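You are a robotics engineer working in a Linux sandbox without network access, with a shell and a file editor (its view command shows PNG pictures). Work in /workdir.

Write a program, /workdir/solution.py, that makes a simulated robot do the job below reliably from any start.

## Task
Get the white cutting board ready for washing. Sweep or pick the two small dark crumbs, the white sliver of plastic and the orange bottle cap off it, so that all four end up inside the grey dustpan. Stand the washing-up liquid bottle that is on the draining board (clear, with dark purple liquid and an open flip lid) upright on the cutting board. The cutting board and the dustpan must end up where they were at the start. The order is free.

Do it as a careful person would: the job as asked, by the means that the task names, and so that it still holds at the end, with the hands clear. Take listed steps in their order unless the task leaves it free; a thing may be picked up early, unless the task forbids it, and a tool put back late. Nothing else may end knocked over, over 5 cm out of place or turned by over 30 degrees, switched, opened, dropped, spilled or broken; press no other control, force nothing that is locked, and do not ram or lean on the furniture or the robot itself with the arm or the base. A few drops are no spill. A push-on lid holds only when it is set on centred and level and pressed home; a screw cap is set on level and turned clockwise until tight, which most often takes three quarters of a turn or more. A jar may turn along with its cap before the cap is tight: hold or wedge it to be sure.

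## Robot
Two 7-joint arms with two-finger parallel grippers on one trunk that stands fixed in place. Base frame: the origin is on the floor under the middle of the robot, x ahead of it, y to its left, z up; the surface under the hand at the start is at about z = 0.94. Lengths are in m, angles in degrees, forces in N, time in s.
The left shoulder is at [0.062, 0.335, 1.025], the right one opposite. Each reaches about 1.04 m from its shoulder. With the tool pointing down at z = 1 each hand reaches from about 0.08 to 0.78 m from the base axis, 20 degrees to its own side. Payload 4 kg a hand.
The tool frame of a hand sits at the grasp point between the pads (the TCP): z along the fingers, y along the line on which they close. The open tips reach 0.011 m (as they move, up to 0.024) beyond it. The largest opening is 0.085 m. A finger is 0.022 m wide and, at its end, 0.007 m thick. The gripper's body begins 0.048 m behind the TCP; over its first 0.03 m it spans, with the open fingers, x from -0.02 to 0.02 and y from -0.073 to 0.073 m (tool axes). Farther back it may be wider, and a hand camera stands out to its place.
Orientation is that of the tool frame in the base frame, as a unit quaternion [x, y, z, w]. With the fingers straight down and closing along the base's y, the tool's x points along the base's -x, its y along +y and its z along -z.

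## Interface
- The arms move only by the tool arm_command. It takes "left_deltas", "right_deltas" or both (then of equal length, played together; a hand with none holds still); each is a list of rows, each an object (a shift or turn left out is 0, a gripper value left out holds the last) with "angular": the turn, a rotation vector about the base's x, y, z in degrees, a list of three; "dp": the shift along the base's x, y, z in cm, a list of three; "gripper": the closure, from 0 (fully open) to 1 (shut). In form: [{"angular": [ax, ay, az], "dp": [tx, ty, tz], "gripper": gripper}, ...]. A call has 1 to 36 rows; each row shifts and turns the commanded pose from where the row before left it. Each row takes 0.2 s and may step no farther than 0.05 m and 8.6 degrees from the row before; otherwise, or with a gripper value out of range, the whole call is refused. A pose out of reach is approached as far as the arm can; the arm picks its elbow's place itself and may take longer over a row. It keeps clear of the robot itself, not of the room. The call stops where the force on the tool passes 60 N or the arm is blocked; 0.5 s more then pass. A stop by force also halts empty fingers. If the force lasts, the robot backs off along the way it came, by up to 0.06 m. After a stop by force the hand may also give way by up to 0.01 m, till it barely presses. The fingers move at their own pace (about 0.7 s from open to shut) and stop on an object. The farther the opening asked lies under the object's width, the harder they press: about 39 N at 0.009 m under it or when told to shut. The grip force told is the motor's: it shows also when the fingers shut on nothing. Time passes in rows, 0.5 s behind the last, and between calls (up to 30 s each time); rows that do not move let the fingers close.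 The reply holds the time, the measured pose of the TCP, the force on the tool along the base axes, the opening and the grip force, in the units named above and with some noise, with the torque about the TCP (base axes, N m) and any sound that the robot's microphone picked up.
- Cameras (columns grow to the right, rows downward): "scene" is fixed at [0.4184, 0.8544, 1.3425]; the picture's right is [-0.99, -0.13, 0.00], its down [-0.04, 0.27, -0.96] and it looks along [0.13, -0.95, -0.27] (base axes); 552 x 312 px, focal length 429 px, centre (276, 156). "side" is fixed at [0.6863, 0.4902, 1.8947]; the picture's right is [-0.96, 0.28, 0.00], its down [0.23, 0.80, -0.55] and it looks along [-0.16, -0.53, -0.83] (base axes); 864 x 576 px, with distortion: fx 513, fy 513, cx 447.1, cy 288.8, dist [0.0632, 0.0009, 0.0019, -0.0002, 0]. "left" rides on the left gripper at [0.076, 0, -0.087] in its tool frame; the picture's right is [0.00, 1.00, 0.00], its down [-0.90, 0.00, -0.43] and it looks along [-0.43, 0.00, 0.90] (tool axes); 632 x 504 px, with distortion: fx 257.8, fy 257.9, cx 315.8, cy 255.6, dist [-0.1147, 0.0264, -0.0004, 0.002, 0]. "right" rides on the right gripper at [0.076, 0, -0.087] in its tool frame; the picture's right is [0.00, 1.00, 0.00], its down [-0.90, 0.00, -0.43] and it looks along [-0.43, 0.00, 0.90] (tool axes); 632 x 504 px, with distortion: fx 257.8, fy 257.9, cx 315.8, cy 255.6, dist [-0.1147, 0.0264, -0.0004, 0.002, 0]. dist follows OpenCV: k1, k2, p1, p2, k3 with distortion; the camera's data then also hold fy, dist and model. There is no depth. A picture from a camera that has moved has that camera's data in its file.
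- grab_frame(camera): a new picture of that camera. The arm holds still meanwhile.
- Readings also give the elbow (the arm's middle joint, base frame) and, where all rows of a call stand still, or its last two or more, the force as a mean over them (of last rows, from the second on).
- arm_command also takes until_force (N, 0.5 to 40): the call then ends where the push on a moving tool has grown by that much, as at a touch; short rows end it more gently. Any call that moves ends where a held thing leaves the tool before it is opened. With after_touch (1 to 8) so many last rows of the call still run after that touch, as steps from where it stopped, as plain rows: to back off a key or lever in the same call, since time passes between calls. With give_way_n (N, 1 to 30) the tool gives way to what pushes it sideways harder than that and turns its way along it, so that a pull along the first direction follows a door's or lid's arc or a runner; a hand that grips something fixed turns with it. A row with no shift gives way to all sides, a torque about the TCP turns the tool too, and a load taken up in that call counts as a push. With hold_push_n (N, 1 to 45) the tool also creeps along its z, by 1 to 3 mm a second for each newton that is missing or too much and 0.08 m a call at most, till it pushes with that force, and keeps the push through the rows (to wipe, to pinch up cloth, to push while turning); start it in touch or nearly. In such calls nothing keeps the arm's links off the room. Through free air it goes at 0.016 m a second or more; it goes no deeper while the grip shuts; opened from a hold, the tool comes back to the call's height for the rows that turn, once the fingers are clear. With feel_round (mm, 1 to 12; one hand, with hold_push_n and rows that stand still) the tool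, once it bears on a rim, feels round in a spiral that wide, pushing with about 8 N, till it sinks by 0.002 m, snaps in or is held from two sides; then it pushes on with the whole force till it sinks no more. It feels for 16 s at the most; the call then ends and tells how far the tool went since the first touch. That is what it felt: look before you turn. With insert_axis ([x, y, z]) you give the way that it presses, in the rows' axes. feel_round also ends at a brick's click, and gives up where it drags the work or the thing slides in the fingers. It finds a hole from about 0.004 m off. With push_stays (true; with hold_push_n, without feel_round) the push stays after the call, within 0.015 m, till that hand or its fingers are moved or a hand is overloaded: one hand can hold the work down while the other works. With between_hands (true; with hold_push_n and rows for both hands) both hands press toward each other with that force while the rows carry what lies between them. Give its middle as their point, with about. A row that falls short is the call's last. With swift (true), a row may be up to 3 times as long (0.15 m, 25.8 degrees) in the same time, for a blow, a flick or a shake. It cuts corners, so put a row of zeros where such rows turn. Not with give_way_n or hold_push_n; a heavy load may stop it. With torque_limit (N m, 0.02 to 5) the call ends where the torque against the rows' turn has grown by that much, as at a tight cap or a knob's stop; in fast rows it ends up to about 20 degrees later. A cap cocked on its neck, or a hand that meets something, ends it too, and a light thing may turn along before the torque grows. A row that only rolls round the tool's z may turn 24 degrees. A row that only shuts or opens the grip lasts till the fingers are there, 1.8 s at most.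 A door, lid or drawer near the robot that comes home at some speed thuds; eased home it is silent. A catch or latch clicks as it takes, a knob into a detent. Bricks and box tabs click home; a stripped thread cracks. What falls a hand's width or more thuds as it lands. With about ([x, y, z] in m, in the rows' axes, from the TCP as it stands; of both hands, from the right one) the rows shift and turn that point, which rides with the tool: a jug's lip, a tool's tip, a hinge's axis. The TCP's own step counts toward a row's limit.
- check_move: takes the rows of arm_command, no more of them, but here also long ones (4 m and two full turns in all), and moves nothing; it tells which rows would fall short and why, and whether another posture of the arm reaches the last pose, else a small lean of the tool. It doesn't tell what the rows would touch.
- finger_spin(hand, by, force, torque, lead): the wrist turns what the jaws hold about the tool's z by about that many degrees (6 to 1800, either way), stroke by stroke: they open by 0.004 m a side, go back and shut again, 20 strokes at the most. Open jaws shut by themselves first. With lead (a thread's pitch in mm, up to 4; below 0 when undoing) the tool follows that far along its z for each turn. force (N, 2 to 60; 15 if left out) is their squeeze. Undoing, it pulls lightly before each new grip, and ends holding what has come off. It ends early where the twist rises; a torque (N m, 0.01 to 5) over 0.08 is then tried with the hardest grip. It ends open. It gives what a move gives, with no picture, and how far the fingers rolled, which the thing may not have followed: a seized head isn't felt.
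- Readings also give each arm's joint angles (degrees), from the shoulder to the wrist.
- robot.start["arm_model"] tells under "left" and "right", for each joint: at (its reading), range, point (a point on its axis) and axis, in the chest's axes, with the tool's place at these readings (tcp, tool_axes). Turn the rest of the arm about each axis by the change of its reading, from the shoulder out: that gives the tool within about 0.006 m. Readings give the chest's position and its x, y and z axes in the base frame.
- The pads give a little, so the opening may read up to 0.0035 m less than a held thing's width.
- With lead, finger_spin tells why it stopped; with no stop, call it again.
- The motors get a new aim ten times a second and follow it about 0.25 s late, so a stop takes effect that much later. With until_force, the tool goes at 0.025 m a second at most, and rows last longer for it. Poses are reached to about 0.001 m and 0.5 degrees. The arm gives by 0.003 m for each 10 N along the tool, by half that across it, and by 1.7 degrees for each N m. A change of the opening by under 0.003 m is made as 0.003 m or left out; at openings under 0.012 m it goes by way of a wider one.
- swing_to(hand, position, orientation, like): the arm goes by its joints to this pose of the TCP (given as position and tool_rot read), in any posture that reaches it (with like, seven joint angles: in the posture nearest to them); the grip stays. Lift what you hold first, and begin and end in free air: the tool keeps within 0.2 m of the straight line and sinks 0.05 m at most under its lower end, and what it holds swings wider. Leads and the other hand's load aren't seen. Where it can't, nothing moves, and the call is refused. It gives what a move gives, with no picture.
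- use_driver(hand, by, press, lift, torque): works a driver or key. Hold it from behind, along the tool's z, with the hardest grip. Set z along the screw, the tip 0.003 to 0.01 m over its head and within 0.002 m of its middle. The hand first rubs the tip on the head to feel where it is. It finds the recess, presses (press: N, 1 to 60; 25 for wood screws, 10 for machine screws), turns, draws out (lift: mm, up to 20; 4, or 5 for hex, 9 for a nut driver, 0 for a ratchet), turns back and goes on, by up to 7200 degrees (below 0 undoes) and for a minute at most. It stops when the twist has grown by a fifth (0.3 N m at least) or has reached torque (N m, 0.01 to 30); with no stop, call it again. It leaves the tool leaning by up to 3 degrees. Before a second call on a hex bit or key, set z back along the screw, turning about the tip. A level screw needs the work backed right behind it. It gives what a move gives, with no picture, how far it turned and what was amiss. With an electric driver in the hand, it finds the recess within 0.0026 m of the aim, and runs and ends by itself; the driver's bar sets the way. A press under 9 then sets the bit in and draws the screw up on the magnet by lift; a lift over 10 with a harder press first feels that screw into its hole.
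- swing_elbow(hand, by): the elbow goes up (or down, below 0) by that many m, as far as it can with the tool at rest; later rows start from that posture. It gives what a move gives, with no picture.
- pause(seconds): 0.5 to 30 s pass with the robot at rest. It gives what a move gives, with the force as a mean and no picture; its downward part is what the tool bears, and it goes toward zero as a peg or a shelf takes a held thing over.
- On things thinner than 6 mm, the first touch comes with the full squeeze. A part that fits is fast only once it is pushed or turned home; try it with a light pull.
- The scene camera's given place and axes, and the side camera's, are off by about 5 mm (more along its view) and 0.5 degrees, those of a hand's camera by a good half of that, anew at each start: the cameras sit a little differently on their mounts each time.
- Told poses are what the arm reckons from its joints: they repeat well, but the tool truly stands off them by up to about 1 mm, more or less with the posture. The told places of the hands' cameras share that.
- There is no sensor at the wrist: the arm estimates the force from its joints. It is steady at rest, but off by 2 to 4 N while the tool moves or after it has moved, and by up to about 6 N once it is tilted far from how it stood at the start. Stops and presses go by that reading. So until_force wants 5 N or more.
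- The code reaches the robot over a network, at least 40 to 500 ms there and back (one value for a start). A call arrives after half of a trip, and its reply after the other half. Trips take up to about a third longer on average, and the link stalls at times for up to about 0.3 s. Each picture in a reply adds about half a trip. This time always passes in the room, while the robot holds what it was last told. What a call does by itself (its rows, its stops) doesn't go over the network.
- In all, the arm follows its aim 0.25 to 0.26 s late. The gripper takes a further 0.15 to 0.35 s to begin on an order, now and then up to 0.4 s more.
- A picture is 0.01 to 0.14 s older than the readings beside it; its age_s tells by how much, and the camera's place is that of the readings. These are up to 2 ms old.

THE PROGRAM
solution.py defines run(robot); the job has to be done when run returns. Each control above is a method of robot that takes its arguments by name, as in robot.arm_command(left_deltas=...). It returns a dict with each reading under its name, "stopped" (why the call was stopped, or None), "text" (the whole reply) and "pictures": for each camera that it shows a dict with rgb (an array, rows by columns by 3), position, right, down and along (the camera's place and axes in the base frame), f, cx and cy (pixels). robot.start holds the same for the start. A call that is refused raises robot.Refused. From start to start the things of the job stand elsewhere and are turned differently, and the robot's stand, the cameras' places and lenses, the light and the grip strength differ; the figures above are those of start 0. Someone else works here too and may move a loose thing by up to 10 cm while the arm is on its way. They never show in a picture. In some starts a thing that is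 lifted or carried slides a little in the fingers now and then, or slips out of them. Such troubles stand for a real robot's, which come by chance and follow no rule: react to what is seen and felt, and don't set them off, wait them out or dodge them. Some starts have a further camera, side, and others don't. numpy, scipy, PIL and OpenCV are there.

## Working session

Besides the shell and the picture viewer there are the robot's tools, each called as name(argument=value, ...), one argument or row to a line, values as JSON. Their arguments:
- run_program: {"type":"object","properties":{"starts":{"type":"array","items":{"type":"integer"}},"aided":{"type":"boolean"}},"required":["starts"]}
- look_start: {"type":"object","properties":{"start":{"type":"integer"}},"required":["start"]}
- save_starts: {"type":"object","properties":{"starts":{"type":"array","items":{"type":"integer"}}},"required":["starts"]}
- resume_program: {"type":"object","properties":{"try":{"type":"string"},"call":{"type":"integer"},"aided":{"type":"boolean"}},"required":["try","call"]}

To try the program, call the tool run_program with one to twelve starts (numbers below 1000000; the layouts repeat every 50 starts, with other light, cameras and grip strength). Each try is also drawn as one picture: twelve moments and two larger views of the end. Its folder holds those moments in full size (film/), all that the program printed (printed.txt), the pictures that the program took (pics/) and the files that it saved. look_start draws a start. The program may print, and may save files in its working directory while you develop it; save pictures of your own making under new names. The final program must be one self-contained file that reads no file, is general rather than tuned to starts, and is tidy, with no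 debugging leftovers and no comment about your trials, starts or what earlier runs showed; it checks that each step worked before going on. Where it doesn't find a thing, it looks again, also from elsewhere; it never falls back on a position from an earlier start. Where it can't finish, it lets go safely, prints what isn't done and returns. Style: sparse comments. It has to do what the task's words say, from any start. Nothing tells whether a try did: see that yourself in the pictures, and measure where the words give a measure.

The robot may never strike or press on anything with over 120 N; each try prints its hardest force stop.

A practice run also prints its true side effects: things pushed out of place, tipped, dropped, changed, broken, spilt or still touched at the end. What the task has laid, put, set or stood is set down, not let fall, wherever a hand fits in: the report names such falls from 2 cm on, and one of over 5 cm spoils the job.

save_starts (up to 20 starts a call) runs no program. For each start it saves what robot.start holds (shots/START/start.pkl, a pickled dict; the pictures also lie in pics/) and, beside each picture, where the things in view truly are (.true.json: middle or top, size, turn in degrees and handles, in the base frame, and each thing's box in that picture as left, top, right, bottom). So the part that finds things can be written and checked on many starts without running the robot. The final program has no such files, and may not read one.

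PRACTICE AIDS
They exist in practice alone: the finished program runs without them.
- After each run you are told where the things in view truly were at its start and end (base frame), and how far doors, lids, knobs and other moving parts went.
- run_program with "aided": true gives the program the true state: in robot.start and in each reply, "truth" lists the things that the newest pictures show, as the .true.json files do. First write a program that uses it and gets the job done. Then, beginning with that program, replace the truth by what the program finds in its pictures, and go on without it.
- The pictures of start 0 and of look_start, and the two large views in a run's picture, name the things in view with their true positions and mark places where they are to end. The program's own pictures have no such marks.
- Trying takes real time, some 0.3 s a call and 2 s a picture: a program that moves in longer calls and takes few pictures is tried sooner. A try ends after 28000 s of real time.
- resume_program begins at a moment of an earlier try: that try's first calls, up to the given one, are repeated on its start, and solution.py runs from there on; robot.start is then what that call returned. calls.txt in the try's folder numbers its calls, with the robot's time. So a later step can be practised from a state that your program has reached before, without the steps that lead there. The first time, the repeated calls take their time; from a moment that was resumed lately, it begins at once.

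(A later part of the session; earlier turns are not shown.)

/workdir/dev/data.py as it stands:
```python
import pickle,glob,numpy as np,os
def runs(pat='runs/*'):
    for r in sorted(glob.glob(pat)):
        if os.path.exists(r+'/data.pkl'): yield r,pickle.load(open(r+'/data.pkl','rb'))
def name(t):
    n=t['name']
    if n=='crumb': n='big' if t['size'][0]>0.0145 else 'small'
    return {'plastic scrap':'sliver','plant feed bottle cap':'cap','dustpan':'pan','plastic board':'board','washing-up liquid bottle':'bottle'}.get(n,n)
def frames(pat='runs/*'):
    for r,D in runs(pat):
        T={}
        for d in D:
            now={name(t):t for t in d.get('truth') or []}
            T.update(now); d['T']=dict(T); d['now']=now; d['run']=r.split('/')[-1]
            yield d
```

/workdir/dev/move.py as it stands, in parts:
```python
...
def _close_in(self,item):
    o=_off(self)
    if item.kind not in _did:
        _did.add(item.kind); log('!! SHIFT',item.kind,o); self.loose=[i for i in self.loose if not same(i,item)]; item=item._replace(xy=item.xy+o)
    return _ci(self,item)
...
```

run_program(
  starts=[212,213,214,215,216,217,218,219],
  aided=true,
)

```text
start 212: the program ran to its end; ended at 268 s after 175 calls; force stops 0; side effects: none; picture: runs/023_start212/film.png
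truly, at the start (base frame, m): crumb middle [0.482, 0.09, 0.954], turned -90.0 degrees; dustpan middle [0.731, -0.371, 0.972], turned 160.0 degrees; crumb middle [0.461, 0.03, 0.954], turned -90.0 degrees; plastic scrap middle [0.469, -0.05, 0.955], turned -90.0 degrees; plant feed bottle cap middle [0.56, 0.06, 0.963], turned -90.0 degrees; washing-up liquid bottle middle [0.601, 0.244, 1.041], turned -16.0 degrees; plastic board middle [0.5, 0.03, 0.945], turned -90.0 degrees; washing-up liquid bottle flip lid middle [0.593, 0.216, 1.146], turned to 176.0 degrees (shut 0.0, open 185.0); washing-up liquid bottle cap middle [0.601, 0.244, 1.143], turned -16.0 degrees
truly, at the end (base frame, m): crumb middle [0.721, -0.367, 0.947], turned -92.0 degrees; dustpan middle [0.731, -0.371, 0.972], turned 160.0 degrees; crumb middle [0.686, -0.356, 0.946], turned -95.0 degrees; plastic scrap middle [0.722, -0.321, 0.948], turned -90.0 degrees; plant feed bottle cap middle [0.687, -0.408, 0.956], turned -91.0 degrees; washing-up liquid bottle middle [0.502, 0.05, 1.052], turned -2.0 degrees; plastic board middle [0.501, 0.03, 0.945], turned -90.0 degrees; washing-up liquid bottle flip lid middle [0.501, 0.021, 1.157], turned to 176.1 degrees (shut 0.0, open 185.0); washing-up liquid bottle cap middle [0.502, 0.05, 1.154], turned -2.0 degrees; sponge middle [0.71, 0.03, 0.956]; kitchen light switch middle [0.885, 0.041, 1.281], turned to 5.0 degrees (shut -5.0, open 5.0)
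truly, parts that move: washing-up liquid bottle flip lid turns from 0 (shut) to 185 (open) degrees: 176 at the start, 176 to 176.1 on the way, 176.1 at the end; kitchen light switch turns from -5 (shut) to 5 (open) degrees: 5 at the start, 5 to 5 on the way, 5 at the end; tap spout turns from -75 (shut) to 75 (open) degrees: -27.8 at the start, -27.8 to -27.8 on the way, -27.8 at the end; tap lever turns from 0 (shut) to 26 (open) degrees: -0 at the start, -0 to -0 on the way, -0 at the end; tap temperature swivel turns from -45 (shut) to 45 (open) degrees: 0 at the start, 0 to 0 on the way, 0 at the end
t 268.3 pics 58

start 213: the program ran to its end; ended at 312 s after 187 calls; force stops 0; side effects: dustpan was pushed out of place; picture: runs/023_start213/film.png
truly, at the start (base frame, m): crumb middle [0.482, 0.14, 0.954], turned -90.0 degrees; dustpan middle [0.668, -0.312, 0.972], turned -155.0 degrees; crumb middle [0.461, 0.08, 0.954], turned -90.0 degrees; plastic scrap middle [0.469, 0.0, 0.955], turned -90.0 degrees; plant feed bottle cap middle [0.56, 0.11, 0.963], turned -90.0 degrees; washing-up liquid bottle middle [0.732, 0.317, 1.041], turned 151.0 degrees; plastic board middle [0.5, 0.08, 0.945], turned -90.0 degrees; washing-up liquid bottle cap middle [0.732, 0.317, 1.143], turned 151.0 degrees
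truly, at the end (base frame, m): crumb middle [0.651, -0.314, 0.947], turned 147.0 degrees; dustpan middle [0.713, -0.346, 0.972], turned -171.0 degrees; plastic scrap middle [0.709, -0.323, 0.948], turned -89.0 degrees; plant feed bottle cap middle [0.685, -0.391, 0.956], turned -104.0 degrees; washing-up liquid bottle middle [0.505, 0.096, 1.052], turned 109.0 degrees; plastic board middle [0.5, 0.08, 0.945], turned -90.0 degrees; washing-up liquid bottle cap middle [0.505, 0.096, 1.154], turned 109.0 degrees; washing-up liquid bottle flip lid middle [0.532, 0.105, 1.157], turned to 176.2 degrees (shut 0.0, open 185.0); sponge middle [0.71, 0.08, 0.956]; kitchen light switch middle [0.885, 0.091, 1.281], turned to 5.0 degrees (shut -5.0, open 5.0)
truly, parts that move: washing-up liquid bottle flip lid turns from 0 (shut) to 185 (open) degrees: 176 at the start, 176 to 176.2 on the way, 176.2 at the end; kitchen light switch turns from -5 (shut) to 5 (open) degrees: 5 at the start, 5 to 5 on the way, 5 at the end; tap lever turns from 0 (shut) to 26 (open) degrees: -0 at the start, -0 to -0 on the way, -0 at the end; tap temperature swivel turns from -45 (shut) to 45 (open) degrees: 0 at the start, 0 to 0 on the way, 0 at the end; tap spout turns from -75 (shut) to 75 (open) degrees: -27.8 at the start, -27.8 to -27.8 on the way, -27.8 at the end
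t 311.9 pics 60

start 214: the program ran to its end; ended at 340 s after 216 calls; force stops 0; side effects: dustpan was pushed out of place; picture: runs/023_start214/film.png
truly, at the start (base frame, m): crumb middle [0.482, 0.09, 0.954], turned -90.0 degrees; dustpan middle [0.554, -0.28, 0.972], turned 171.0 degrees; crumb middle [0.461, 0.03, 0.954], turned -90.0 degrees; plastic scrap middle [0.469, -0.05, 0.955], turned -90.0 degrees; plant feed bottle cap middle [0.56, 0.06, 0.963], turned -90.0 degrees; washing-up liquid bottle middle [0.854, 0.218, 1.041], turned 20.0 degrees; plastic board middle [0.5, 0.03, 0.945], turned -90.0 degrees
truly, at the end (base frame, m): crumb middle [0.575, -0.361, 0.946], turned -71.0 degrees; dustpan middle [0.613, -0.408, 0.972], turned 150.0 degrees; crumb middle [0.58, -0.392, 0.946], turned -105.0 degrees; plastic scrap middle [0.619, -0.353, 0.948], turned -91.0 degrees; plant feed bottle cap middle [0.577, -0.274, 0.956], turned -96.0 degrees; washing-up liquid bottle middle [0.501, 0.053, 1.052], turned -49.0 degrees; plastic board middle [0.5, 0.03, 0.945], turned -90.0 degrees; washing-up liquid bottle cap middle [0.501, 0.053, 1.154], turned -49.0 degrees; washing-up liquid bottle flip lid middle [0.479, 0.034, 1.157], turned to 176.2 degrees (shut 0.0, open 185.0); sponge middle [0.71, 0.03, 0.956]; kitchen light switch middle [0.885, 0.041, 1.281], turned to 5.0 degrees (shut -5.0, open 5.0); tap lever middle [0.749, 0.514, 1.25], turned to -0.0 degrees (shut 0.0, open 26.0)
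truly, parts that move: washing-up liquid bottle flip lid turns from 0 (shut) to 185 (open) degrees: 176 at the start, 176 to 176.2 on the way, 176.2 at the end; kitchen light switch turns from -5 (shut) to 5 (open) degrees: 5 at the start, 5 to 5 on the way, 5 at the end; tap lever turns from 0 (shut) to 26 (open) degrees: -0 at the start, -0 to -0 on the way, -0 at the end; tap temperature swivel turns from -45 (shut) to 45 (open) degrees: 0 at the start, 0 to 0 on the way, 0 at the end; tap spout turns from -75 (shut) to 75 (open) degrees: -27.8 at the start, -27.8 to -27.8 on the way, -27.8 at the end
t 339.8 pics 73

start 215: the program ran to its end; ended at 787 s after 398 calls; force stops 0; side effects: none; picture: runs/023_start215/film.png
truly, at the start (base frame, m): crumb middle [0.482, 0.04, 0.954], turned -90.0 degrees; dustpan middle [0.62, -0.39, 0.972], turned -13.0 degrees; crumb middle [0.461, -0.02, 0.954], turned -90.0 degrees; plastic scrap middle [0.469, -0.1, 0.955], turned -90.0 degrees; plant feed bottle cap middle [0.56, 0.01, 0.963], turned -90.0 degrees; washing-up liquid bottle middle [0.664, 0.248, 1.041], turned 71.0 degrees; plastic board middle [0.5, -0.02, 0.945], turned -90.0 degrees; washing-up liquid bottle cap middle [0.664, 0.248, 1.143], turned 71.0 degrees; washing-up liquid bottle flip lid middle [0.691, 0.238, 1.146], turned to 176.0 degrees (shut 0.0, open 185.0)
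truly, at the end (base frame, m): crumb middle [0.654, -0.448, 0.946], turned 138.0 degrees; dustpan middle [0.605, -0.435, 0.972], turned -14.0 degrees; plastic scrap middle [0.623, -0.493, 0.948], turned -90.0 degrees; plant feed bottle cap middle [0.644, -0.392, 0.956], turned -92.0 degrees; washing-up liquid bottle middle [0.502, -0.004, 1.052], turned 36.0 degrees; plastic board middle [0.5, -0.02, 0.945], turned -90.0 degrees; washing-up liquid bottle cap middle [0.502, -0.004, 1.154], turned 36.0 degrees; washing-up liquid bottle flip lid middle [0.519, -0.027, 1.157], turned to 176.2 degrees (shut 0.0, open 185.0); sponge middle [0.71, -0.02, 0.956]; kitchen light switch middle [0.885, -0.009, 1.281], turned to 5.0 degrees (shut -5.0, open 5.0); tap lever middle [0.749, 0.464, 1.25], turned to -0.0 degrees (shut 0.0, open 26.0)
truly, parts that move: washing-up liquid bottle flip lid turns from 0 (shut) to 185 (open) degrees: 176 at the start, 176 to 176.2 on the way, 176.2 at the end; kitchen light switch turns from -5 (shut) to 5 (open) degrees: 5 at the start, 5 to 5 on the way, 5 at the end; tap lever turns from 0 (shut) to 26 (open) degrees: -0 at the start, -0 to -0 on the way, -0 at the end; tap spout turns from -75 (shut) to 75 (open) degrees: -27.8 at the start, -27.8 to -27.8 on the way, -27.8 at the end; tap temperature swivel turns from -45 (shut) to 45 (open) degrees: 0 at the start, 0 to 0 on the way, 0 at the end
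t 787.1 pics 113

start 216: the program ran to its end; ended at 246 s after 172 calls; force stops 0; side effects: none; picture: runs/023_start216/film.png
truly, at the start (base frame, m): crumb middle [0.482, 0.09, 0.954], turned -90.0 degrees; dustpan middle [0.518, -0.344, 0.972], turned 49.0 degrees; crumb middle [0.461, 0.03, 0.954], turned -90.0 degrees; plastic scrap middle [0.469, -0.05, 0.955], turned -90.0 degrees; plant feed bottle cap middle [0.56, 0.06, 0.963], turned -90.0 degrees; washing-up liquid bottle middle [0.69, 0.252, 1.041], turned -160.0 degrees; plastic board middle [0.5, 0.03, 0.945], turned -90.0 degrees; washing-up liquid bottle flip lid middle [0.68, 0.279, 1.146], turned to 176.0 degrees (shut 0.0, open 185.0); washing-up liquid bottle cap middle [0.69, 0.252, 1.143], turned -160.0 degrees
truly, at the end (base frame, m): crumb middle [0.528, -0.336, 0.947], turned -93.0 degrees; dustpan middle [0.518, -0.344, 0.972], turned 49.0 degrees; crumb middle [0.553, -0.307, 0.946], turned -94.0 degrees; plastic scrap middle [0.577, -0.357, 0.948], turned -90.0 degrees; plant feed bottle cap middle [0.5, -0.291, 0.956], turned -91.0 degrees; washing-up liquid bottle middle [0.501, 0.044, 1.052], turned 163.0 degrees; plastic board middle [0.5, 0.03, 0.945], turned -90.0 degrees; washing-up liquid bottle flip lid middle [0.509, 0.071, 1.157], turned to 176.1 degrees (shut 0.0, open 185.0); washing-up liquid bottle cap middle [0.501, 0.044, 1.154], turned 163.0 degrees; sponge middle [0.71, 0.03, 0.956]; kitchen light switch middle [0.885, 0.041, 1.281], turned to 5.0 degrees (shut -5.0, open 5.0)
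truly, parts that move: washing-up liquid bottle flip lid turns from 0 (shut) to 185 (open) degrees: 176 at the start, 176 to 176.1 on the way, 176.1 at the end; kitchen light switch turns from -5 (shut) to 5 (open) degrees: 5 at the start, 5 to 5 on the way, 5 at the end; tap lever turns from 0 (shut) to 26 (open) degrees: -0 at the start, -0 to -0 on the way, -0 at the end; tap temperature swivel turns from -45 (shut) to 45 (open) degrees: 0 at the start, 0 to 0 on the way, 0 at the end; tap spout turns from -75 (shut) to 75 (open) degrees: -27.8 at the start, -27.8 to -27.8 on the way, -27.8 at the end
t 246.3 pics 57

start 217: the program ran to its end; ended at 315 s after 168 calls; force stops 0; side effects: none; picture: runs/023_start217/film.png
truly, at the start (base frame, m): crumb middle [0.532, 0.04, 0.954], turned -90.0 degrees; dustpan middle [0.544, -0.466, 0.972], turned 2.0 degrees; crumb middle [0.511, -0.02, 0.954], turned -90.0 degrees; plastic scrap middle [0.519, -0.1, 0.955], turned -90.0 degrees; plant feed bottle cap middle [0.61, 0.01, 0.963], turned -90.0 degrees; washing-up liquid bottle middle [0.765, 0.237, 1.041], turned 43.0 degrees; plastic board middle [0.55, -0.02, 0.945], turned -90.0 degrees; washing-up liquid bottle cap middle [0.765, 0.237, 1.143], turned 43.0 degrees; washing-up liquid bottle flip lid middle [0.785, 0.216, 1.146], turned to 176.0 degrees (shut 0.0, open 185.0)
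truly, at the end (base frame, m): crumb middle [0.516, -0.42, 0.947], turned 105.0 degrees; dustpan middle [0.518, -0.466, 0.972], turned 9.0 degrees; crumb middle [0.568, -0.458, 0.946], turned -106.0 degrees; plastic scrap middle [0.559, -0.511, 0.948], turned -83.0 degrees; plant feed bottle cap middle [0.542, -0.411, 0.956], turned -84.0 degrees; washing-up liquid bottle middle [0.552, -0.004, 1.052], turned 0.0 degrees; plastic board middle [0.55, -0.02, 0.945], turned -90.0 degrees; washing-up liquid bottle cap middle [0.552, -0.004, 1.154], turned 0.0 degrees; washing-up liquid bottle flip lid middle [0.552, -0.033, 1.157], turned to 176.2 degrees (shut 0.0, open 185.0); sponge middle [0.76, -0.02, 0.956]; kitchen light switch middle [0.935, -0.009, 1.281], turned to 5.0 degrees (shut -5.0, open 5.0)
truly, parts that move: washing-up liquid bottle flip lid turns from 0 (shut) to 185 (open) degrees: 176 at the start, 176 to 176.2 on the way, 176.2 at the end; kitchen light switch turns from -5 (shut) to 5 (open) degrees: 5 at the start, 5 to 5 on the way, 5 at the end; tap lever turns from 0 (shut) to 26 (open) degrees: -0 at the start, -0 to -0 on the way, -0 at the end; tap temperature swivel turns from -45 (shut) to 45 (open) degrees: 0 at the start, 0 to 0 on the way, 0 at the end; tap spout turns from -75 (shut) to 75 (open) degrees: -27.8 at the start, -27.8 to -27.8 on the way, -27.8 at the end
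t 315.2 pics 56

start 218: the program ran to its end; ended at 270 s after 175 calls; force stops 0; side effects: none; picture: runs/023_start218/film.png
truly, at the start (base frame, m): crumb middle [0.482, 0.09, 0.954], turned -90.0 degrees; dustpan middle [0.726, -0.394, 0.972], turned 154.0 degrees; crumb middle [0.461, 0.03, 0.954], turned -90.0 degrees; plastic scrap middle [0.469, -0.05, 0.955], turned -90.0 degrees; plant feed bottle cap middle [0.56, 0.06, 0.963], turned -90.0 degrees; washing-up liquid bottle middle [0.816, 0.189, 1.041], turned -148.0 degrees; plastic board middle [0.5, 0.03, 0.945], turned -90.0 degrees; sponge middle [0.71, 0.03, 0.956]
truly, at the end (base frame, m): crumb middle [0.679, -0.35, 0.946], turned -147.0 degrees; dustpan middle [0.726, -0.394, 0.972], turned 154.0 degrees; plastic scrap middle [0.753, -0.368, 0.948], turned -90.0 degrees; plant feed bottle cap middle [0.68, -0.428, 0.956], turned -92.0 degrees; washing-up liquid bottle middle [0.502, 0.048, 1.052], turned 165.0 degrees; plastic board middle [0.5, 0.03, 0.945], turned -90.0 degrees; washing-up liquid bottle flip lid middle [0.51, 0.076, 1.157], turned to 176.2 degrees (shut 0.0, open 185.0); washing-up liquid bottle cap middle [0.502, 0.048, 1.154], turned 165.0 degrees; sponge middle [0.71, 0.03, 0.956]; kitchen light switch middle [0.885, 0.041, 1.281], turned to 5.0 degrees (shut -5.0, open 5.0); tap lever middle [0.749, 0.514, 1.25], turned to -0.0 degrees (shut 0.0, open 26.0)
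truly, parts that move: washing-up liquid bottle flip lid turns from 0 (shut) to 185 (open) degrees: 176 at the start, 176 to 176.2 on the way, 176.2 at the end; kitchen light switch turns from -5 (shut) to 5 (open) degrees: 5 at the start, 5 to 5 on the way, 5 at the end; tap lever turns from 0 (shut) to 26 (open) degrees: -0 at the start, -0 to -0 on the way, -0 at the end; tap temperature swivel turns from -45 (shut) to 45 (open) degrees: 0 at the start, 0 to 0 on the way, 0 at the end; tap spout turns from -75 (shut) to 75 (open) degrees: -27.8 at the start, -27.8 to -27.8 on the way, -27.8 at the end
t 269.7 pics 58

start 219: the program ran to its end; ended at 319 s after 165 calls; force stops 0; side effects: none; picture: runs/023_start219/film.png
truly, at the start (base frame, m): crumb middle [0.482, 0.09, 0.954], turned -90.0 degrees; dustpan middle [0.682, -0.369, 0.972], turned 154.0 degrees; crumb middle [0.461, 0.03, 0.954], turned -90.0 degrees; plastic scrap middle [0.469, -0.05, 0.955], turned -90.0 degrees; plant feed bottle cap middle [0.56, 0.06, 0.963], turned -90.0 degrees; washing-up liquid bottle middle [0.457, 0.253, 1.041], turned -48.0 degrees; plastic board middle [0.5, 0.03, 0.945], turned -90.0 degrees; washing-up liquid bottle flip lid middle [0.436, 0.234, 1.146], turned to 176.0 degrees (shut 0.0, open 185.0); washing-up liquid bottle cap middle [0.457, 0.253, 1.143], turned -48.0 degrees
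truly, at the end (base frame, m): crumb middle [0.658, -0.381, 0.947], turned -90.0 degrees; dustpan middle [0.682, -0.369, 0.972], turned 154.0 degrees; plastic scrap middle [0.612, -0.357, 0.948], turned -91.0 degrees; plant feed bottle cap middle [0.677, -0.325, 0.956], turned -91.0 degrees; washing-up liquid bottle middle [0.502, 0.051, 1.052], turned -46.0 degrees; plastic board middle [0.5, 0.03, 0.945], turned -90.0 degrees; washing-up liquid bottle flip lid middle [0.481, 0.031, 1.157], turned to 176.2 degrees (shut 0.0, open 185.0); washing-up liquid bottle cap middle [0.502, 0.051, 1.154], turned -46.0 degrees; sponge middle [0.71, 0.03, 0.956]; kitchen light switch middle [0.885, 0.041, 1.281], turned to 5.0 degrees (shut -5.0, open 5.0)
truly, parts that move: washing-up liquid bottle flip lid turns from 0 (shut) to 185 (open) degrees: 176 at the start, 176 to 176.2 on the way, 176.2 at the end; kitchen light switch turns from -5 (shut) to 5 (open) degrees: 5 at the start, 5 to 5 on the way, 5 at the end; tap spout turns from -75 (shut) to 75 (open) degrees: -27.8 at the start, -27.8 to -27.8 on the way, -27.8 at the end; tap lever turns from 0 (shut) to 26 (open) degrees: -0 at the start, -0 to -0 on the way, -0 at the end; tap temperature swivel turns from -45 (shut) to 45 (open) degrees: 0 at the start, 0 to 0 on the way, 0 at the end
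t 318.9 pics 55
```

```bash
cd /workdir; python dev/check.py 023 | sed 's/!! SHIFT//g; s/0\.0/./g' | cut -c1-420
```

```text
start212 OK  board 1/0 pan 0/0 g 19,19,19,x,9 lost 0 notseen 3 search 0 carry ['0']  cap [-.583 -.705]  pan cap [-.315 .540]  sliver [-.039 -.968]  crumb [.252 -.915]  bottle [-.343 -.505]  bottle2 [-.855 -.484]
start213 OK  board 0/0 pan 56/-16 g 23,31,21,x,23 lost 1 notseen 3 search 0 carry ['.06']  cap [.443 .763]  sliver [.562 -.417]  pan sliver [.505 -.407]  crumb [-.831 -.108]  bottle [-.568 -.217]  bottle2 [-.731 -.328]
start214 OK  board 0/0 pan 140/-21 g 29,29,16,x,x,x,15 lost 1 notseen 3 search 0 carry ['0']  cap [.545 .603]  pan cap [.556 .532] !! stow the dustpan keeps moving  sliver [-.609 -.119]  crumb [.425 .474]  bottle [.478 -.291]  bottle2 [-.573 .482]
start215 OK  board 0/0 pan 47/-1 g 18,18,18,x,13,13,x,x,x,x,x,x,x,x,x,x,x,6 lost 2 notseen 4 search 2 carry ['0']  cap [-.700 -.165]  sliver [.108 .413]  crumb [-.456 -.650]  pan crumb [.578 .399]  bottle [.181 .843]  bottle2 [-.011 -.479]
start216 OK  board 0/0 pan 0/0 g 22,30,21,10 lost 0 notseen 3 search 0 carry ['0']  cap [-.392 .519]  pan cap [.391 -.492]  sliver [-.775 -.111]  crumb [-.404 -.043]  bottle [-.334 -.474]  bottle2 [-.467 -.473]
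start217 OK  board 0/0 pan 26/7 g 27,36,22,13 lost 1 notseen 3 search 0 carry ['0']  cap [.149 -.401]  sliver [.344 .798]  crumb [.807 .238]  pan crumb [-.873 -.212]  bottle [-.706 -.653]  bottle2 [.507 .393]
start218 OK  board 0/0 pan 0/0 g 23,31,20,21 lost 0 notseen 3 search 0 carry ['0']  cap [-.344 .858]  sliver [.323 -.375]  pan sliver [.289 -.285]  crumb [-.170 .793]  bottle [.422 .495]  bottle2 [.227 .428]
start219 OK  board 0/0 pan 0/0 g 23,31,x,16,16 lost 0 notseen 2 search 0 carry ['0']  cap [.518 .679]  pan cap [.419 .763]  sliver [-.219 .532]  crumb [-.926 .265]  bottle [-.189 -.678]  bottle2 [.842 -.447]
```

```bash
cd /workdir && ls && wc -l src/* && cat src/g_job*
```

```text
dev
pics
runs
shots
solution.py
src
start0
tab.py
   53 src/a_head.py
   25 src/b2_calib.py
  149 src/b_view.py
  121 src/c_items.py
   92 src/d_bottle.py
  145 src/e_hand.py
  118 src/f_scene.py
  490 src/g_job.py
 1193 total
# ---------------------------------------------------------------- the job

LITTER = {'cap': 1, 'sliver': 1, 'crumb': 2}
OPENINGS = {'cap': 0.066, 'sliver': 0.04, 'crumb': 0.033}
SQUEEZES = {'cap': 0.007, 'sliver': 0.008, 'crumb': 0.0055}  # crumbs break under the full squeeze
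NARROWEST = 0.0055
HIGHEST = {'cap': 0.014, 'sliver': 0.005, 'crumb': 0.0045}  # for the finger tips, over what the thing lies on
PLAY = {'cap': 0.003, 'sliver': 0.016, 'crumb': 0.007}
TURNS = (0, 90, 45, -45, 0, 90, 60, -60, 20, -75, 75, -20)  # of the fingers round a crumb, try by try
SPOTS = {'cap': (0.03, 0.05), 'sliver': (0.03, -0.05), 'crumb': (0.04, 0)}
LEFT_LOOKS = [((0.33, 0.28, 1.27), 5, 35), ((0.36, 0.18, 1.27), -12, 45), ((0.33, 0.33, 1.25), 10, 12)]
LEFT_READY = np.array([0.33, 0.33, 1.25]), pointing(10, 15)
LEFT_PARK = np.array([0.24, 0.56, 1.25]), pointing(65, 0)
RIGHT_READY = np.array([0.42, -0.3, 1.2]), pointing(-10, 10)
GRIP_HEIGHT, LIFT = 0.11, 0.026


def same(item, other):
    return item.kind == other.kind and distance(item.xy, other.xy) < (0.012 if item.kind == 'crumb' else 0.025)


def lacking(items):
    return [kind for kind, count in LITTER.items() if sum(item.kind == kind for item in items) < count]


class Job:
    def __init__(self, robot):
        self.robot = robot
        self.left, self.right = Hand(robot, 'left'), Hand(robot, 'right')
        self.scene = Scene()
        self.stowed, self.loose, self.tried = [], [], []
        self.bottle_stands = False

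    # ------------------------------------------------------------ looking

    def survey_left(self):
        """Finds the bottle and the sponge with the left hand's camera, at first also the board."""
        scene, hand = self.scene, self.left
        scene.bottle = None
        hand.go((at(hand.position, 1.26), hand.rotation), opening=FULL_OPENING)
        for position, azimuth, tilt in LEFT_LOOKS:
            hand.go((np.array(position), pointing(azimuth, tilt)))
            view = hand.look()
            if scene.board is None:
                board = find_outline(view, BOARD_MODEL, (0.52, 0.03), 0.22, np.arange(0, 360, 4))
                scene.board = board if board.score > 0.45 else None
            if scene.board:
                scene.sponge = find_sponge(view, scene.board.xy) or scene.sponge
                scene.bottle = scene.bottle or self.spot_bottle(view)
            if scene.bottle:
                return
        if scene.board is None:
            raise Trouble('the cutting board was not found')

    def spot_bottle(self, view, least=0.38):
        bottle = find_bottle(view, COUNTER_Z, lambda xy: self.scene.on_counter(xy, 0.07))
        if bottle and self.scene.board_distance(bottle.xy) < 0.01:
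            bottle = find_bottle(view, BOARD_Z, self.scene.on_counter)
        return bottle if bottle and bottle.score > least else None

    def hop(self, tip, azimuth, opening):
        """Takes the empty right hand there, above everything on the way."""
        hand, bottle = self.right, self.scene.bottle
        start, height = hand.tip, COUNTER_Z + 0.085
        if distance(start, tip) < 0.04 and abs(azimuth - hand.azimuth) < 30:
            height = 0
        elif bottle and min(distance(p, bottle.xy) for p in np.linspace(start, tip, 20)[1:-1]) < 0.13:
            height = COUNTER_Z + 0.24
        if start[2] < height - 0.01:
            hand.travel([at(start, height)], hand.azimuth)
        over = [at(tip, height)] if tip[2] < height else []
        hand.travel(over + [tip], azimuth, opening=opening)

    def look_down(self, xy, away, azimuth=None):
        """Looks at a place on the counter from that far, or from higher up where the bottle is near."""
        hand, bottle = self.right, self.scene.bottle
        low, high = hand.azimuths(xy)
        azimuth = np.clip(0 if azimuth is None else azimuth, low, high - 5)
        if bottle and distance(xy + 0.04 * heading(azimuth), bottle.xy) < 0.15:
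            away = max(away, 0.36)
        position, rotation = hand.downward(at(xy, COUNTER_Z), azimuth, (0.076 - 0.148 * away, 0, 0.989 * away - 0.087))
        self.hop(position + rotation.apply([0, 0, TIP]), azimuth, FULL_OPENING)
        return hand.look()

    def find_pan(self):
        board = self.scene.board
        for offset, azimuth in (((0.1, -0.38), -15), ((0.2, -0.3), -50), ((0, -0.38), -40)):
            view = self.look_down(board.xy + offset, 0.4, azimuth)
            pan = find_outline(view, PAN_MODEL, board.xy + (0.1, -0.38), 0.28, np.arange(0, 360, 4))
            if pan.score > 0.45:
                self.scene.pan = pan
                return
        raise Trouble('the dustpan was not found')

    def look_into_pan(self, azimuth=None):
        for _ in range(3):
            pan = self.scene.pan
            view = self.look_down(pan.world([0.06, 0]), 0.26, azimuth)
            pan = find_outline(view, PAN_MODEL, pan.xy, 0.03, pan.yaw + np.arange(-8, 9, 4))
            if pan.score > 0.45:
                self.scene.pan = pan
                return view
            self.find_pan()
        raise Trouble('the dustpan cannot be made out')

    def look_at_board(self):
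        for away in (0.26, 0.34):
            board = self.scene.board
            view = self.look_down(board.xy, away)
            board = find_outline(view, BOARD_MODEL, board.xy, 0.12, board.yaw + np.arange(-32, 33, 4))
            if board.score > 0.4:
                self.scene.board = board
                break
        return view

    def litter_in(self, view, centre, half, kinds=LITTER):
        """The litter that a picture shows round a place, the surest first."""
        scene, floor = self.scene, float(self.scene.floor(centre))
        found = [item._replace(xy=view.rescale(item.xy, floor, float(scene.floor(item.xy))))
                 for kind in kinds for item in FINDERS[kind](view, centre, half, floor)]
        if 'crumb' in kinds:
            found = [item for item in found if item.kind != 'crumb' or self.could_be_crumb(item)]
            found += [item for item in find_crumbs_on_lip(view, scene.pan) if distance(item.xy, centre) < half]
        found = [item for item in found if scene.on_counter(item.xy) and self.in_plain_sight(view, item)]
        return sorted(found, key=lambda item: -item.score)

    def could_be_crumb(self, item):
        scene = self.scene
        least = 0.35 if scene.board_distance(item.xy) < 0.012 else 0.24
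        return item.score > least and scene.hole_distance(item.xy) > 0.002 and not on_lip(scene.pan, item.xy)

    def in_plain_sight(self, view, item):
        heights = self.scene.floor(item.xy) + np.arange(0.7 * HEIGHTS[item.kind], 0.066, 0.002)
        sight = view.rescale(item.xy, heights[0], heights[:, None])
        return item.kind == 'cap' or np.all(self.scene.relief(sight) <= heights)

    def search_views(self, dropped_at):
        """Pictures with the place that each covers, from the likeliest place to the least."""
        scene = self.scene
        yield self.look_into_pan(), scene.pan.world([0.06, 0]), 0.16
        yield self.look_at_board(), scene.board.xy, 0.18
        if dropped_at is not None:
            for azimuth in (0, -100):
                yield self.look_down(dropped_at, 0.22, azimuth), dropped_at, 0.14
        for azimuth in (-100, -170):
            yield self.look_into_pan(azimuth), scene.pan.world([0.06, 0]), 0.16
        grid = [scene.board.xy + (x, y) for x in (-0.08, 0.08, 0.23) for y in (0.2, 0, -0.2, -0.4)]
        for xy in sorted(grid, key=lambda xy: distance(xy, scene.board.xy if dropped_at is None else dropped_at)):
            with suppress(Trouble):
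                yield self.look_down(xy, 0.28), xy, 0.16

    def next_litter(self, dropped_at):
        """Counts what is in the pan and gives a thing that is not, or None."""
        self.stowed, self.loose = [], []
        for number, (view, centre, half) in enumerate(self.search_views(dropped_at)):
            for item in self.litter_in(view, centre, half):
                if not any(same(item, other) for other in self.stowed + self.loose):
                    (self.stowed if self.scene.in_pan(item) else self.loose).append(item)
            wanted = [item for item in self.loose if self.tries(item) < len(TURNS) and (
                item.kind in lacking(self.stowed) or self.scene.board_distance(item.xy) < -0.01)]
            if number > 0 and not (wanted or lacking(self.stowed)):
                break
            if wanted and number > (2 if lacking(self.stowed + wanted) else 0):
                return min(wanted, key=lambda item: (list(LITTER).index(item.kind), self.tries(item), -item.score))
        return None

    def tries(self, item):
        return sum(same(item, other) for other in self.tried)

    def others(self, item):
        return [other for other in self.stowed + self.loose if not same(item, other)]

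    # ------------------------------------------------------------ litter

    def plan_grip(self, item):
        """Place and azimuth for the fingers, so that they come down beside the item and close on nothing else."""
        scene, (low, high) = self.scene, self.right.azimuths(item.xy)
        floor, half, others = float(scene.floor(item.xy)), OPENINGS[item.kind] / 2, self.others(item)
        jaws, around = grid(0.008, half + 0.005), grid(0.013, half + 0.01)
        jaws = jaws[np.abs(jaws[:, 1]) > (item.width - SQUEEZES[item.kind]) / 2 - 0.007]
        body = np.array([*product((-0.1, -0.05, 0.04), (-0.05, 0, 0.05)), (0, -0.08), (0, 0.08)])
        is_crumb = item.kind == 'crumb'
        turn, slant = is_crumb * TURNS[self.tries(item) % len(TURNS)], is_crumb * scene.slant(item.xy)
        options = []
        for azimuth, aside in product(np.arange(low, high, 3), np.linspace(-1, 1, 5)):
            grip = Place(item.xy + aside * PLAY[item.kind] * heading(azimuth), azimuth, 0)
            if scene.has_room(grip.world(body)) and scene.relief(grip.world(jaws)).max() < floor + HIGHEST[item.kind]:
                cost = abs(azimuth - high + 45) / 200 + aside ** 2
                cost += 0 if item.yaw is None else abs(wrap(azimuth + 90 - item.yaw - turn, 180)) / 15
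                cost += 100 * np.mean(scene.relief(grip.world(around), others) > floor + 0.004)
                cost += 1500 * np.abs(grip.axes @ slant) @ (0.008, 0.03) - 900 * slant @ (grip.xy - item.xy)
                options.append(grip._replace(score=cost))
        return min(options, key=lambda grip: grip.score, default=None)

    def close_in(self, item):
        """Hovers over the item and follows it until it is seen right below; gives it as seen there, or None."""
        for _ in range(4):
            grip = self.plan_grip(item)
            if grip is None:
                return item
            self.hop(at(grip.xy, COUNTER_Z + 0.06), grip.yaw, OPENINGS[item.kind])
            near = [other for other in self.litter_in(self.right.look(), item.xy, 0.05, [item.kind])
                    if distance(other.xy, item.xy) < 0.04 and not any(same(other, done) for done in self.stowed)]
            if not near:
                if self.tries(item) > 2:
                    return item
                break
            seen = min(near, key=lambda other: distance(other.xy, item.xy))
            self.loose = [other for other in self.loose if not same(item, other)]
            if distance(seen.xy, item.xy) < 0.008:
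                return seen
            item = seen
        self.tried += [item] * 2
        return None

    def reach_down(self, xy, z, azimuth, opening, beyond=0.008):
        """Feels for the surface at that height with the finger tips; tells how far above it they stopped."""
        hand = self.right
        if abs(azimuth - hand.azimuth) > 15 or abs(opening - hand.opening) > 0.005:
            self.hop(at(xy, hand.tip[2]), azimuth, opening)
        hand.travel([at(xy, z + 0.035), at(xy, z + 0.028)], azimuth, step=0.02)
        hand.touch_down(hand.tip[2] - z + beyond)
        return hand.tip[2] - low_corner(hand.rotation, hand.opening) - z

    def pick(self, item):
        """Lifts the item; gives the height of the finger tips over its underside, or None."""
        hand, grip, floor = self.right, self.plan_grip(item), float(self.scene.floor(item.xy))
        beyond = -0.003 if item.kind == 'cap' else 0.008
        if grip is None or self.reach_down(grip.xy, floor, grip.yaw, OPENINGS[item.kind], beyond) > HIGHEST[item.kind]:
            return None
        height = hand.tip[2] - floor
        for asked in item.width - SQUEEZES[item.kind] - np.array([0, 0.003, 0.006]):
            hand.set_opening(max(asked, NARROWEST))
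            if hand.squeeze > 6 or asked < NARROWEST + 0.0015:
                break
        lifted = hand.travel([at(hand.tip, floor + 0.02)], hand.azimuth, step=0.015)
        return height if lifted and hand.squeeze > 3 else None

    def plan_sweep(self, item, will_do):
        """The shortest stroke, never uphill, that takes a crumb to a place that will do, with its opening; or None."""
        scene, others = self.scene, self.others(item)
        ways = np.r_[scene.pan.yaw + np.arange(0, 360, 22.5), scene.board.yaw + np.arange(0, 360, 90)]
        for length, way in product(np.arange(0.03, 0.26, 0.015), ways):
            stroke = Place(item.xy, way, 0)
            if not will_do(stroke.world([length, 0]), others):
                continue
            # The lowest finger edge pushes: the inside of the rear finger, or the outside of the shut pair.
            raking = scene.slant(item.xy) @ heading(way) > -0.02
            opening, edge = (OPENINGS['crumb'], -OPENINGS['crumb'] / 2) if raking else (0.002, 0.008)
            fingers = grid(0.0085 + opening / 2, 0.012)
            for aside in (0, 0.005, -0.005, 0.01, -0.01):
                line = stroke.world([(u - edge, aside) for u in np.arange(-0.0145, length, 0.003)])
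                heights = scene.relief(line[:, None] + fingers @ stroke.axes, others).max(1)
                if (heights[0] < scene.floor(item.xy) + 0.0045 and np.diff(heights).max() < 0.0001
                        and scene.hole_distance(line).min() > 0.02 and scene.has_room(line, 0.07)):
                    return np.c_[line, heights], opening
        return None

    def sweep(self, stroke, opening):
        hand, way = self.right, bearing(stroke[-1] - stroke[0])
        middle = np.mean(hand.azimuths(stroke.mean(0)))
        azimuth = middle + wrap(way + 90 - middle, 180)
        height = self.reach_down(stroke[0], stroke[0, 2], azimuth, opening)
        if height < 0.003:
            tips = stroke + [0, 0, max(height, 0) + 0.0012]
            tips[:, 2] += [low_corner(hand.downward(tip, azimuth)[1], opening) for tip in tips]
            hand.travel([*tips, tips[-1] + at(-0.006 * heading(way), 0.006)], azimuth, step=0.008)

    def fetch(self, item):
        """One try at getting the item into the pan; a crumb in an awkward place is first swept out of it."""
        if item.kind == 'crumb' and self.tries(item) % 3 < 2:
            for will_do in (self.scene.handy, self.scene.roomy):
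                if will_do(item.xy, self.others(item)):
                    break
                if plan := self.plan_sweep(item, will_do):
                    return self.sweep(*plan)
        height = self.pick(item)
        if height is not None:
            self.stow(item, height)

    def free_spot(self, kind):
        spots = np.array([(u, v) for u in np.arange(0.01, 0.071, 0.01) for v in np.arange(-0.05, 0.051, 0.01)])
        cost = np.linalg.norm(spots - SPOTS[kind], axis=1)
        for other in self.stowed:
            room = 0.033 + 0.018 * ((kind != 'crumb') + (other.kind != 'crumb'))
            cost += 10 * np.maximum(room - np.linalg.norm(spots - self.scene.pan.local(other.xy), axis=1), 0)
        return self.scene.pan.world(spots[np.argmin(cost)])

    def stow(self, item, height):
        """Carries the held item low into the pan and sets it down."""
        hand, scene = self.right, self.scene
        footprint = patch(max(HALF_SIZES[item.kind]) + 0.014)
        for _ in range(3):
            spot = self.free_spot(item.kind)
            way = route(hand.tip[:2], spot, scene.litter_penalty)
            heights = scene.relief(way[:, None] + footprint, self.others(item)).max(1) + 0.016
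            heights = ndimage.uniform_filter1d(ndimage.maximum_filter1d(heights, 9), 5)
            tips = [at(hand.tip, max(heights[0], hand.tip[2])), *np.c_[way, heights]]
            if not hand.travel(tips, np.clip(hand.azimuth, *hand.azimuths(spot)), step=0.02):
                return
            if self.pan_is_in_place():
                break
            self.relocate_pan_while_holding()
        else:
            raise Trouble('the dustpan keeps moving')
        if not hand.travel([at(spot, PAN_Z + height + 0.014)], hand.azimuth, step=0.015):
            return
        if hand.touch_down(0.022):
            hand.shift([0, 0, 0.002])
        hand.set_opening(hand.opening + 0.014)

    def pan_is_in_place(self):
        view, pan = self.right.look(), self.scene.pan
        shown = np.mean([view.sees(at(pan.world(point[:2]), point[2])) for point in PAN_MODEL])
        found = match_outline(view, PAN_MODEL, pan.xy, 0.012, pan.yaw + np.arange(-4, 5, 2), 0.002)[0]
        return shown < 0.15 or found.score / shown > 0.25

    def relocate_pan_while_holding(self):
        hand, pan = self.right, self.scene.pan
        hand.travel([at(hand.tip, COUNTER_Z + 0.17)], hand.azimuth, step=0.025)
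        found = find_outline(hand.look(), PAN_MODEL, pan.xy, 0.14, pan.yaw + np.arange(-60, 61, 4))
        if found.score > 0.35:
            self.scene.pan = found

    def release_litter(self):
        """Sets down whatever the right hand may still hold, and lifts the hand."""
        hand = self.right
        floor = float(self.scene.floor(hand.tip[:2]))
        if hand.squeeze > 3 and hand.tip[2] > floor + 0.012:
            hand.touch_down(hand.tip[2] - floor)
        if hand.squeeze > 3 or hand.opening < 0.012:
            hand.set_opening(hand.opening + 0.014)
        if hand.tip[2] < COUNTER_Z + 0.08:
            hand.travel([at(hand.tip, COUNTER_Z + 0.085)], hand.azimuth, step=0.03)

    def clear_board(self):
        dropped_at = None
        for _ in range(50):
            item = self.next_litter(dropped_at)
            if item is None:
                return
            with suppress(Trouble):
                if seen := self.close_in(item):
                    item = seen
                    self.fetch(item)
            self.tried.append(item)
            dropped_at = self.right.tip[:2]
            self.release_litter()

    # ------------------------------------------------------------ bottle

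    def side_pose(self, hand, xy, standoff, z):
        """The tool nearly level and facing the place, turned so that the wrist stays clear of the shoulder."""
        span = distance(xy, hand.shoulder)
        cosines = [(span ** 2 + length ** 2 - 0.34 ** 2) / (2 * span * length) for length in (0.29, 0.41)]
        turn = max(15, np.degrees(np.arccos(np.clip(min(cosines), -1, 1))))
        azimuth = bearing(xy - hand.shoulder[:2]) - hand.side * turn
        return at(xy - standoff * heading(azimuth), z), pointing(azimuth, 80, flipped=True)

    def turn_level(self, hand):
        side = hand.side
        hand.swing((0.54, 0.22 * side, 1.3), pointing(-10 * side, 70, True), [17, -15, 0, 110, 22, 17, -24])
        hand.swing((0.56, 0.18 * side, 1.3), pointing(-38 * side, 85, True), [-9, -4, 0, 116, 77, -49, -65])

    def come_before_bottle(self, hand):
        """Comes down in front of the bottle, after a look from above."""
        scene = self.scene
        for attempt in range(6):
            hand.go((at(hand.position, max(hand.position[2], 1.26)), hand.rotation), opening=FULL_OPENING)
            aside = (0, 0, 0.07, -0.07)[attempt % 4]
            hand.go(self.side_pose(hand, scene.bottle.xy + (0, aside), 0.17, 1.26))
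            bottle = self.spot_bottle(hand.look(), 0.33)
            if bottle:
                settled = not aside and distance(bottle.xy, scene.bottle.xy) < 0.025
                scene.bottle = bottle
                if settled:
                    hand.go(self.side_pose(hand, bottle.xy, 0.13, float(scene.floor(bottle.xy)) + GRIP_HEIGHT))
                    return
        raise Trouble('the bottle was lost from sight')

    def grip_bottle(self, hand):
        scene = self.scene
        for _ in range(5):
            bottle = self.spot_bottle(hand.look(), 0.5)
            if bottle is None or distance(bottle.xy, scene.bottle.xy) > 0.025:
                scene.bottle = bottle or scene.bottle
                self.come_before_bottle(hand)
                continue
            scene.bottle, z = bottle, float(scene.floor(bottle.xy)) + GRIP_HEIGHT
            hand.go(self.side_pose(hand, bottle.xy, 0.075, z))
            bottle = self.spot_bottle(hand.look(), 0.45)
            if bottle and distance(bottle.xy, scene.bottle.xy) < 0.008:
                position, rotation = self.side_pose(hand, scene.bottle.xy, 0, z)
                hand.go((position, rotation), step=0.015)
                across = np.linalg.norm(2 * BOTTLE_HALF * (bottle.axes @ rotation.apply([0, 1, 0])[:2]))
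                hand.set_opening(across - 0.002)
                hand.set_opening(0)
                if hand.opening > 0.03:
                    return
            self.back_off(hand)
        raise Trouble('the bottle could not be gripped')

    def back_off(self, hand):
        hand.set_opening(FULL_OPENING)
        along = hand.rotation.apply([0, 0, 1])
        ahead = heading(bearing(along))
        hand.shift(at(-ahead * max(0.12 - (self.scene.bottle.xy - hand.position[:2]) @ ahead, 0), 0))

    def carry_bottle(self, hand, goal):
        """Carries the bottle low, watching it for sliding; ends at the goal, or earlier where it needs a new grip."""
        scene, start = self.scene, hand.position
        first_dip = liquid_dip(view := hand.look(), start)
        if first_dip is None:
            return 0
        far_edge = (view.origin[2] - (start[2] - GRIP_HEIGHT) - LIQUID[1]) / first_dip
        way = route(start[:2], goal, scene.bottle_penalty)
        edge = scene.board_distance(way)
        index, slid, xy = -1, 0, start[:2]
        while True:
            held = hand.go(self.side_pose(hand, xy, 0, COUNTER_Z + LIFT + GRIP_HEIGHT + slid), step=0.012)
            dip = liquid_dip(hand.look(), hand.position)
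            now = slid if dip is None else (dip - first_dip) * far_edge
            astride = abs(scene.board_distance(xy)) < 0.037
            if hand.opening < 0.015 or (not astride and (not held or dip is None or now > 0.018)):
                return max(now, slid)
            if now > slid + 0.004:
                slid = now + 0.002
            elif index == len(way) - 1:
                return slid
            else:
                index = min(index + (2 if -0.02 < edge[max(index, 0)] < 0.075 else 7), len(way) - 1)
                xy = way[index]

    def set_bottle_down(self, hand, slid):
        rest = float(self.scene.floor(hand.position[:2])) + GRIP_HEIGHT
        for _ in range(2):
            if hand.position[2] > rest + slid + 0.006:
                hand.touch_down(hand.position[2] - rest + 0.006)
        self.scene.bottle = self.scene.bottle._replace(xy=hand.position[:2])
        self.back_off(hand)

    def stand_bottle(self):
        scene = self.scene
        self.hop(RIGHT_READY[0] - [0, 0, TIP], -10, FULL_OPENING)
        self.right.go(RIGHT_READY)
        self.survey_left()
        if scene.bottle is None:
            raise Trouble('the bottle was not found')
        hand = self.left if distance(scene.bottle.xy, self.left.shoulder) > 0.56 else self.right
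        self.left.go(LEFT_READY if hand is self.left else LEFT_PARK)
        self.turn_level(hand)
        self.come_before_bottle(hand)
        try:
            for _ in range(10):
                self.grip_bottle(hand)
                self.set_bottle_down(hand, self.carry_bottle(hand, scene.board.world([-0.02, 0])))
                bottle = self.spot_bottle(hand.look(), 0.55)
                if bottle and scene.board_distance(bottle.xy) < -0.05:
                    self.bottle_stands = True
                    return
        finally:
            if 0.015 < hand.opening < 0.075:
                self.set_bottle_down(hand, 0)
            hand.shift([0, 0, max(1.26 - hand.position[2], 0)], step=0.04)

    # ------------------------------------------------------------ the whole

    def prepare(self):
        self.survey_left()
        self.left.go(LEFT_PARK)
        self.look_at_board()
        self.find_pan()

    def report(self):
        for kind in lacking(self.stowed):
            print(f'Not done: a {kind} is not seen in the dustpan.')
        if not self.bottle_stands:
            print('Not done: the bottle is not seen standing on the cutting board.')


def run(robot):
    job = Job(robot)
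    for step in (job.prepare, job.clear_board, job.stand_bottle):
        try:
            step()
        except (Trouble, robot.Refused) as trouble:
            print('Trouble:', trouble)
            if job.scene.pan is None:
                break
    job.report()
```

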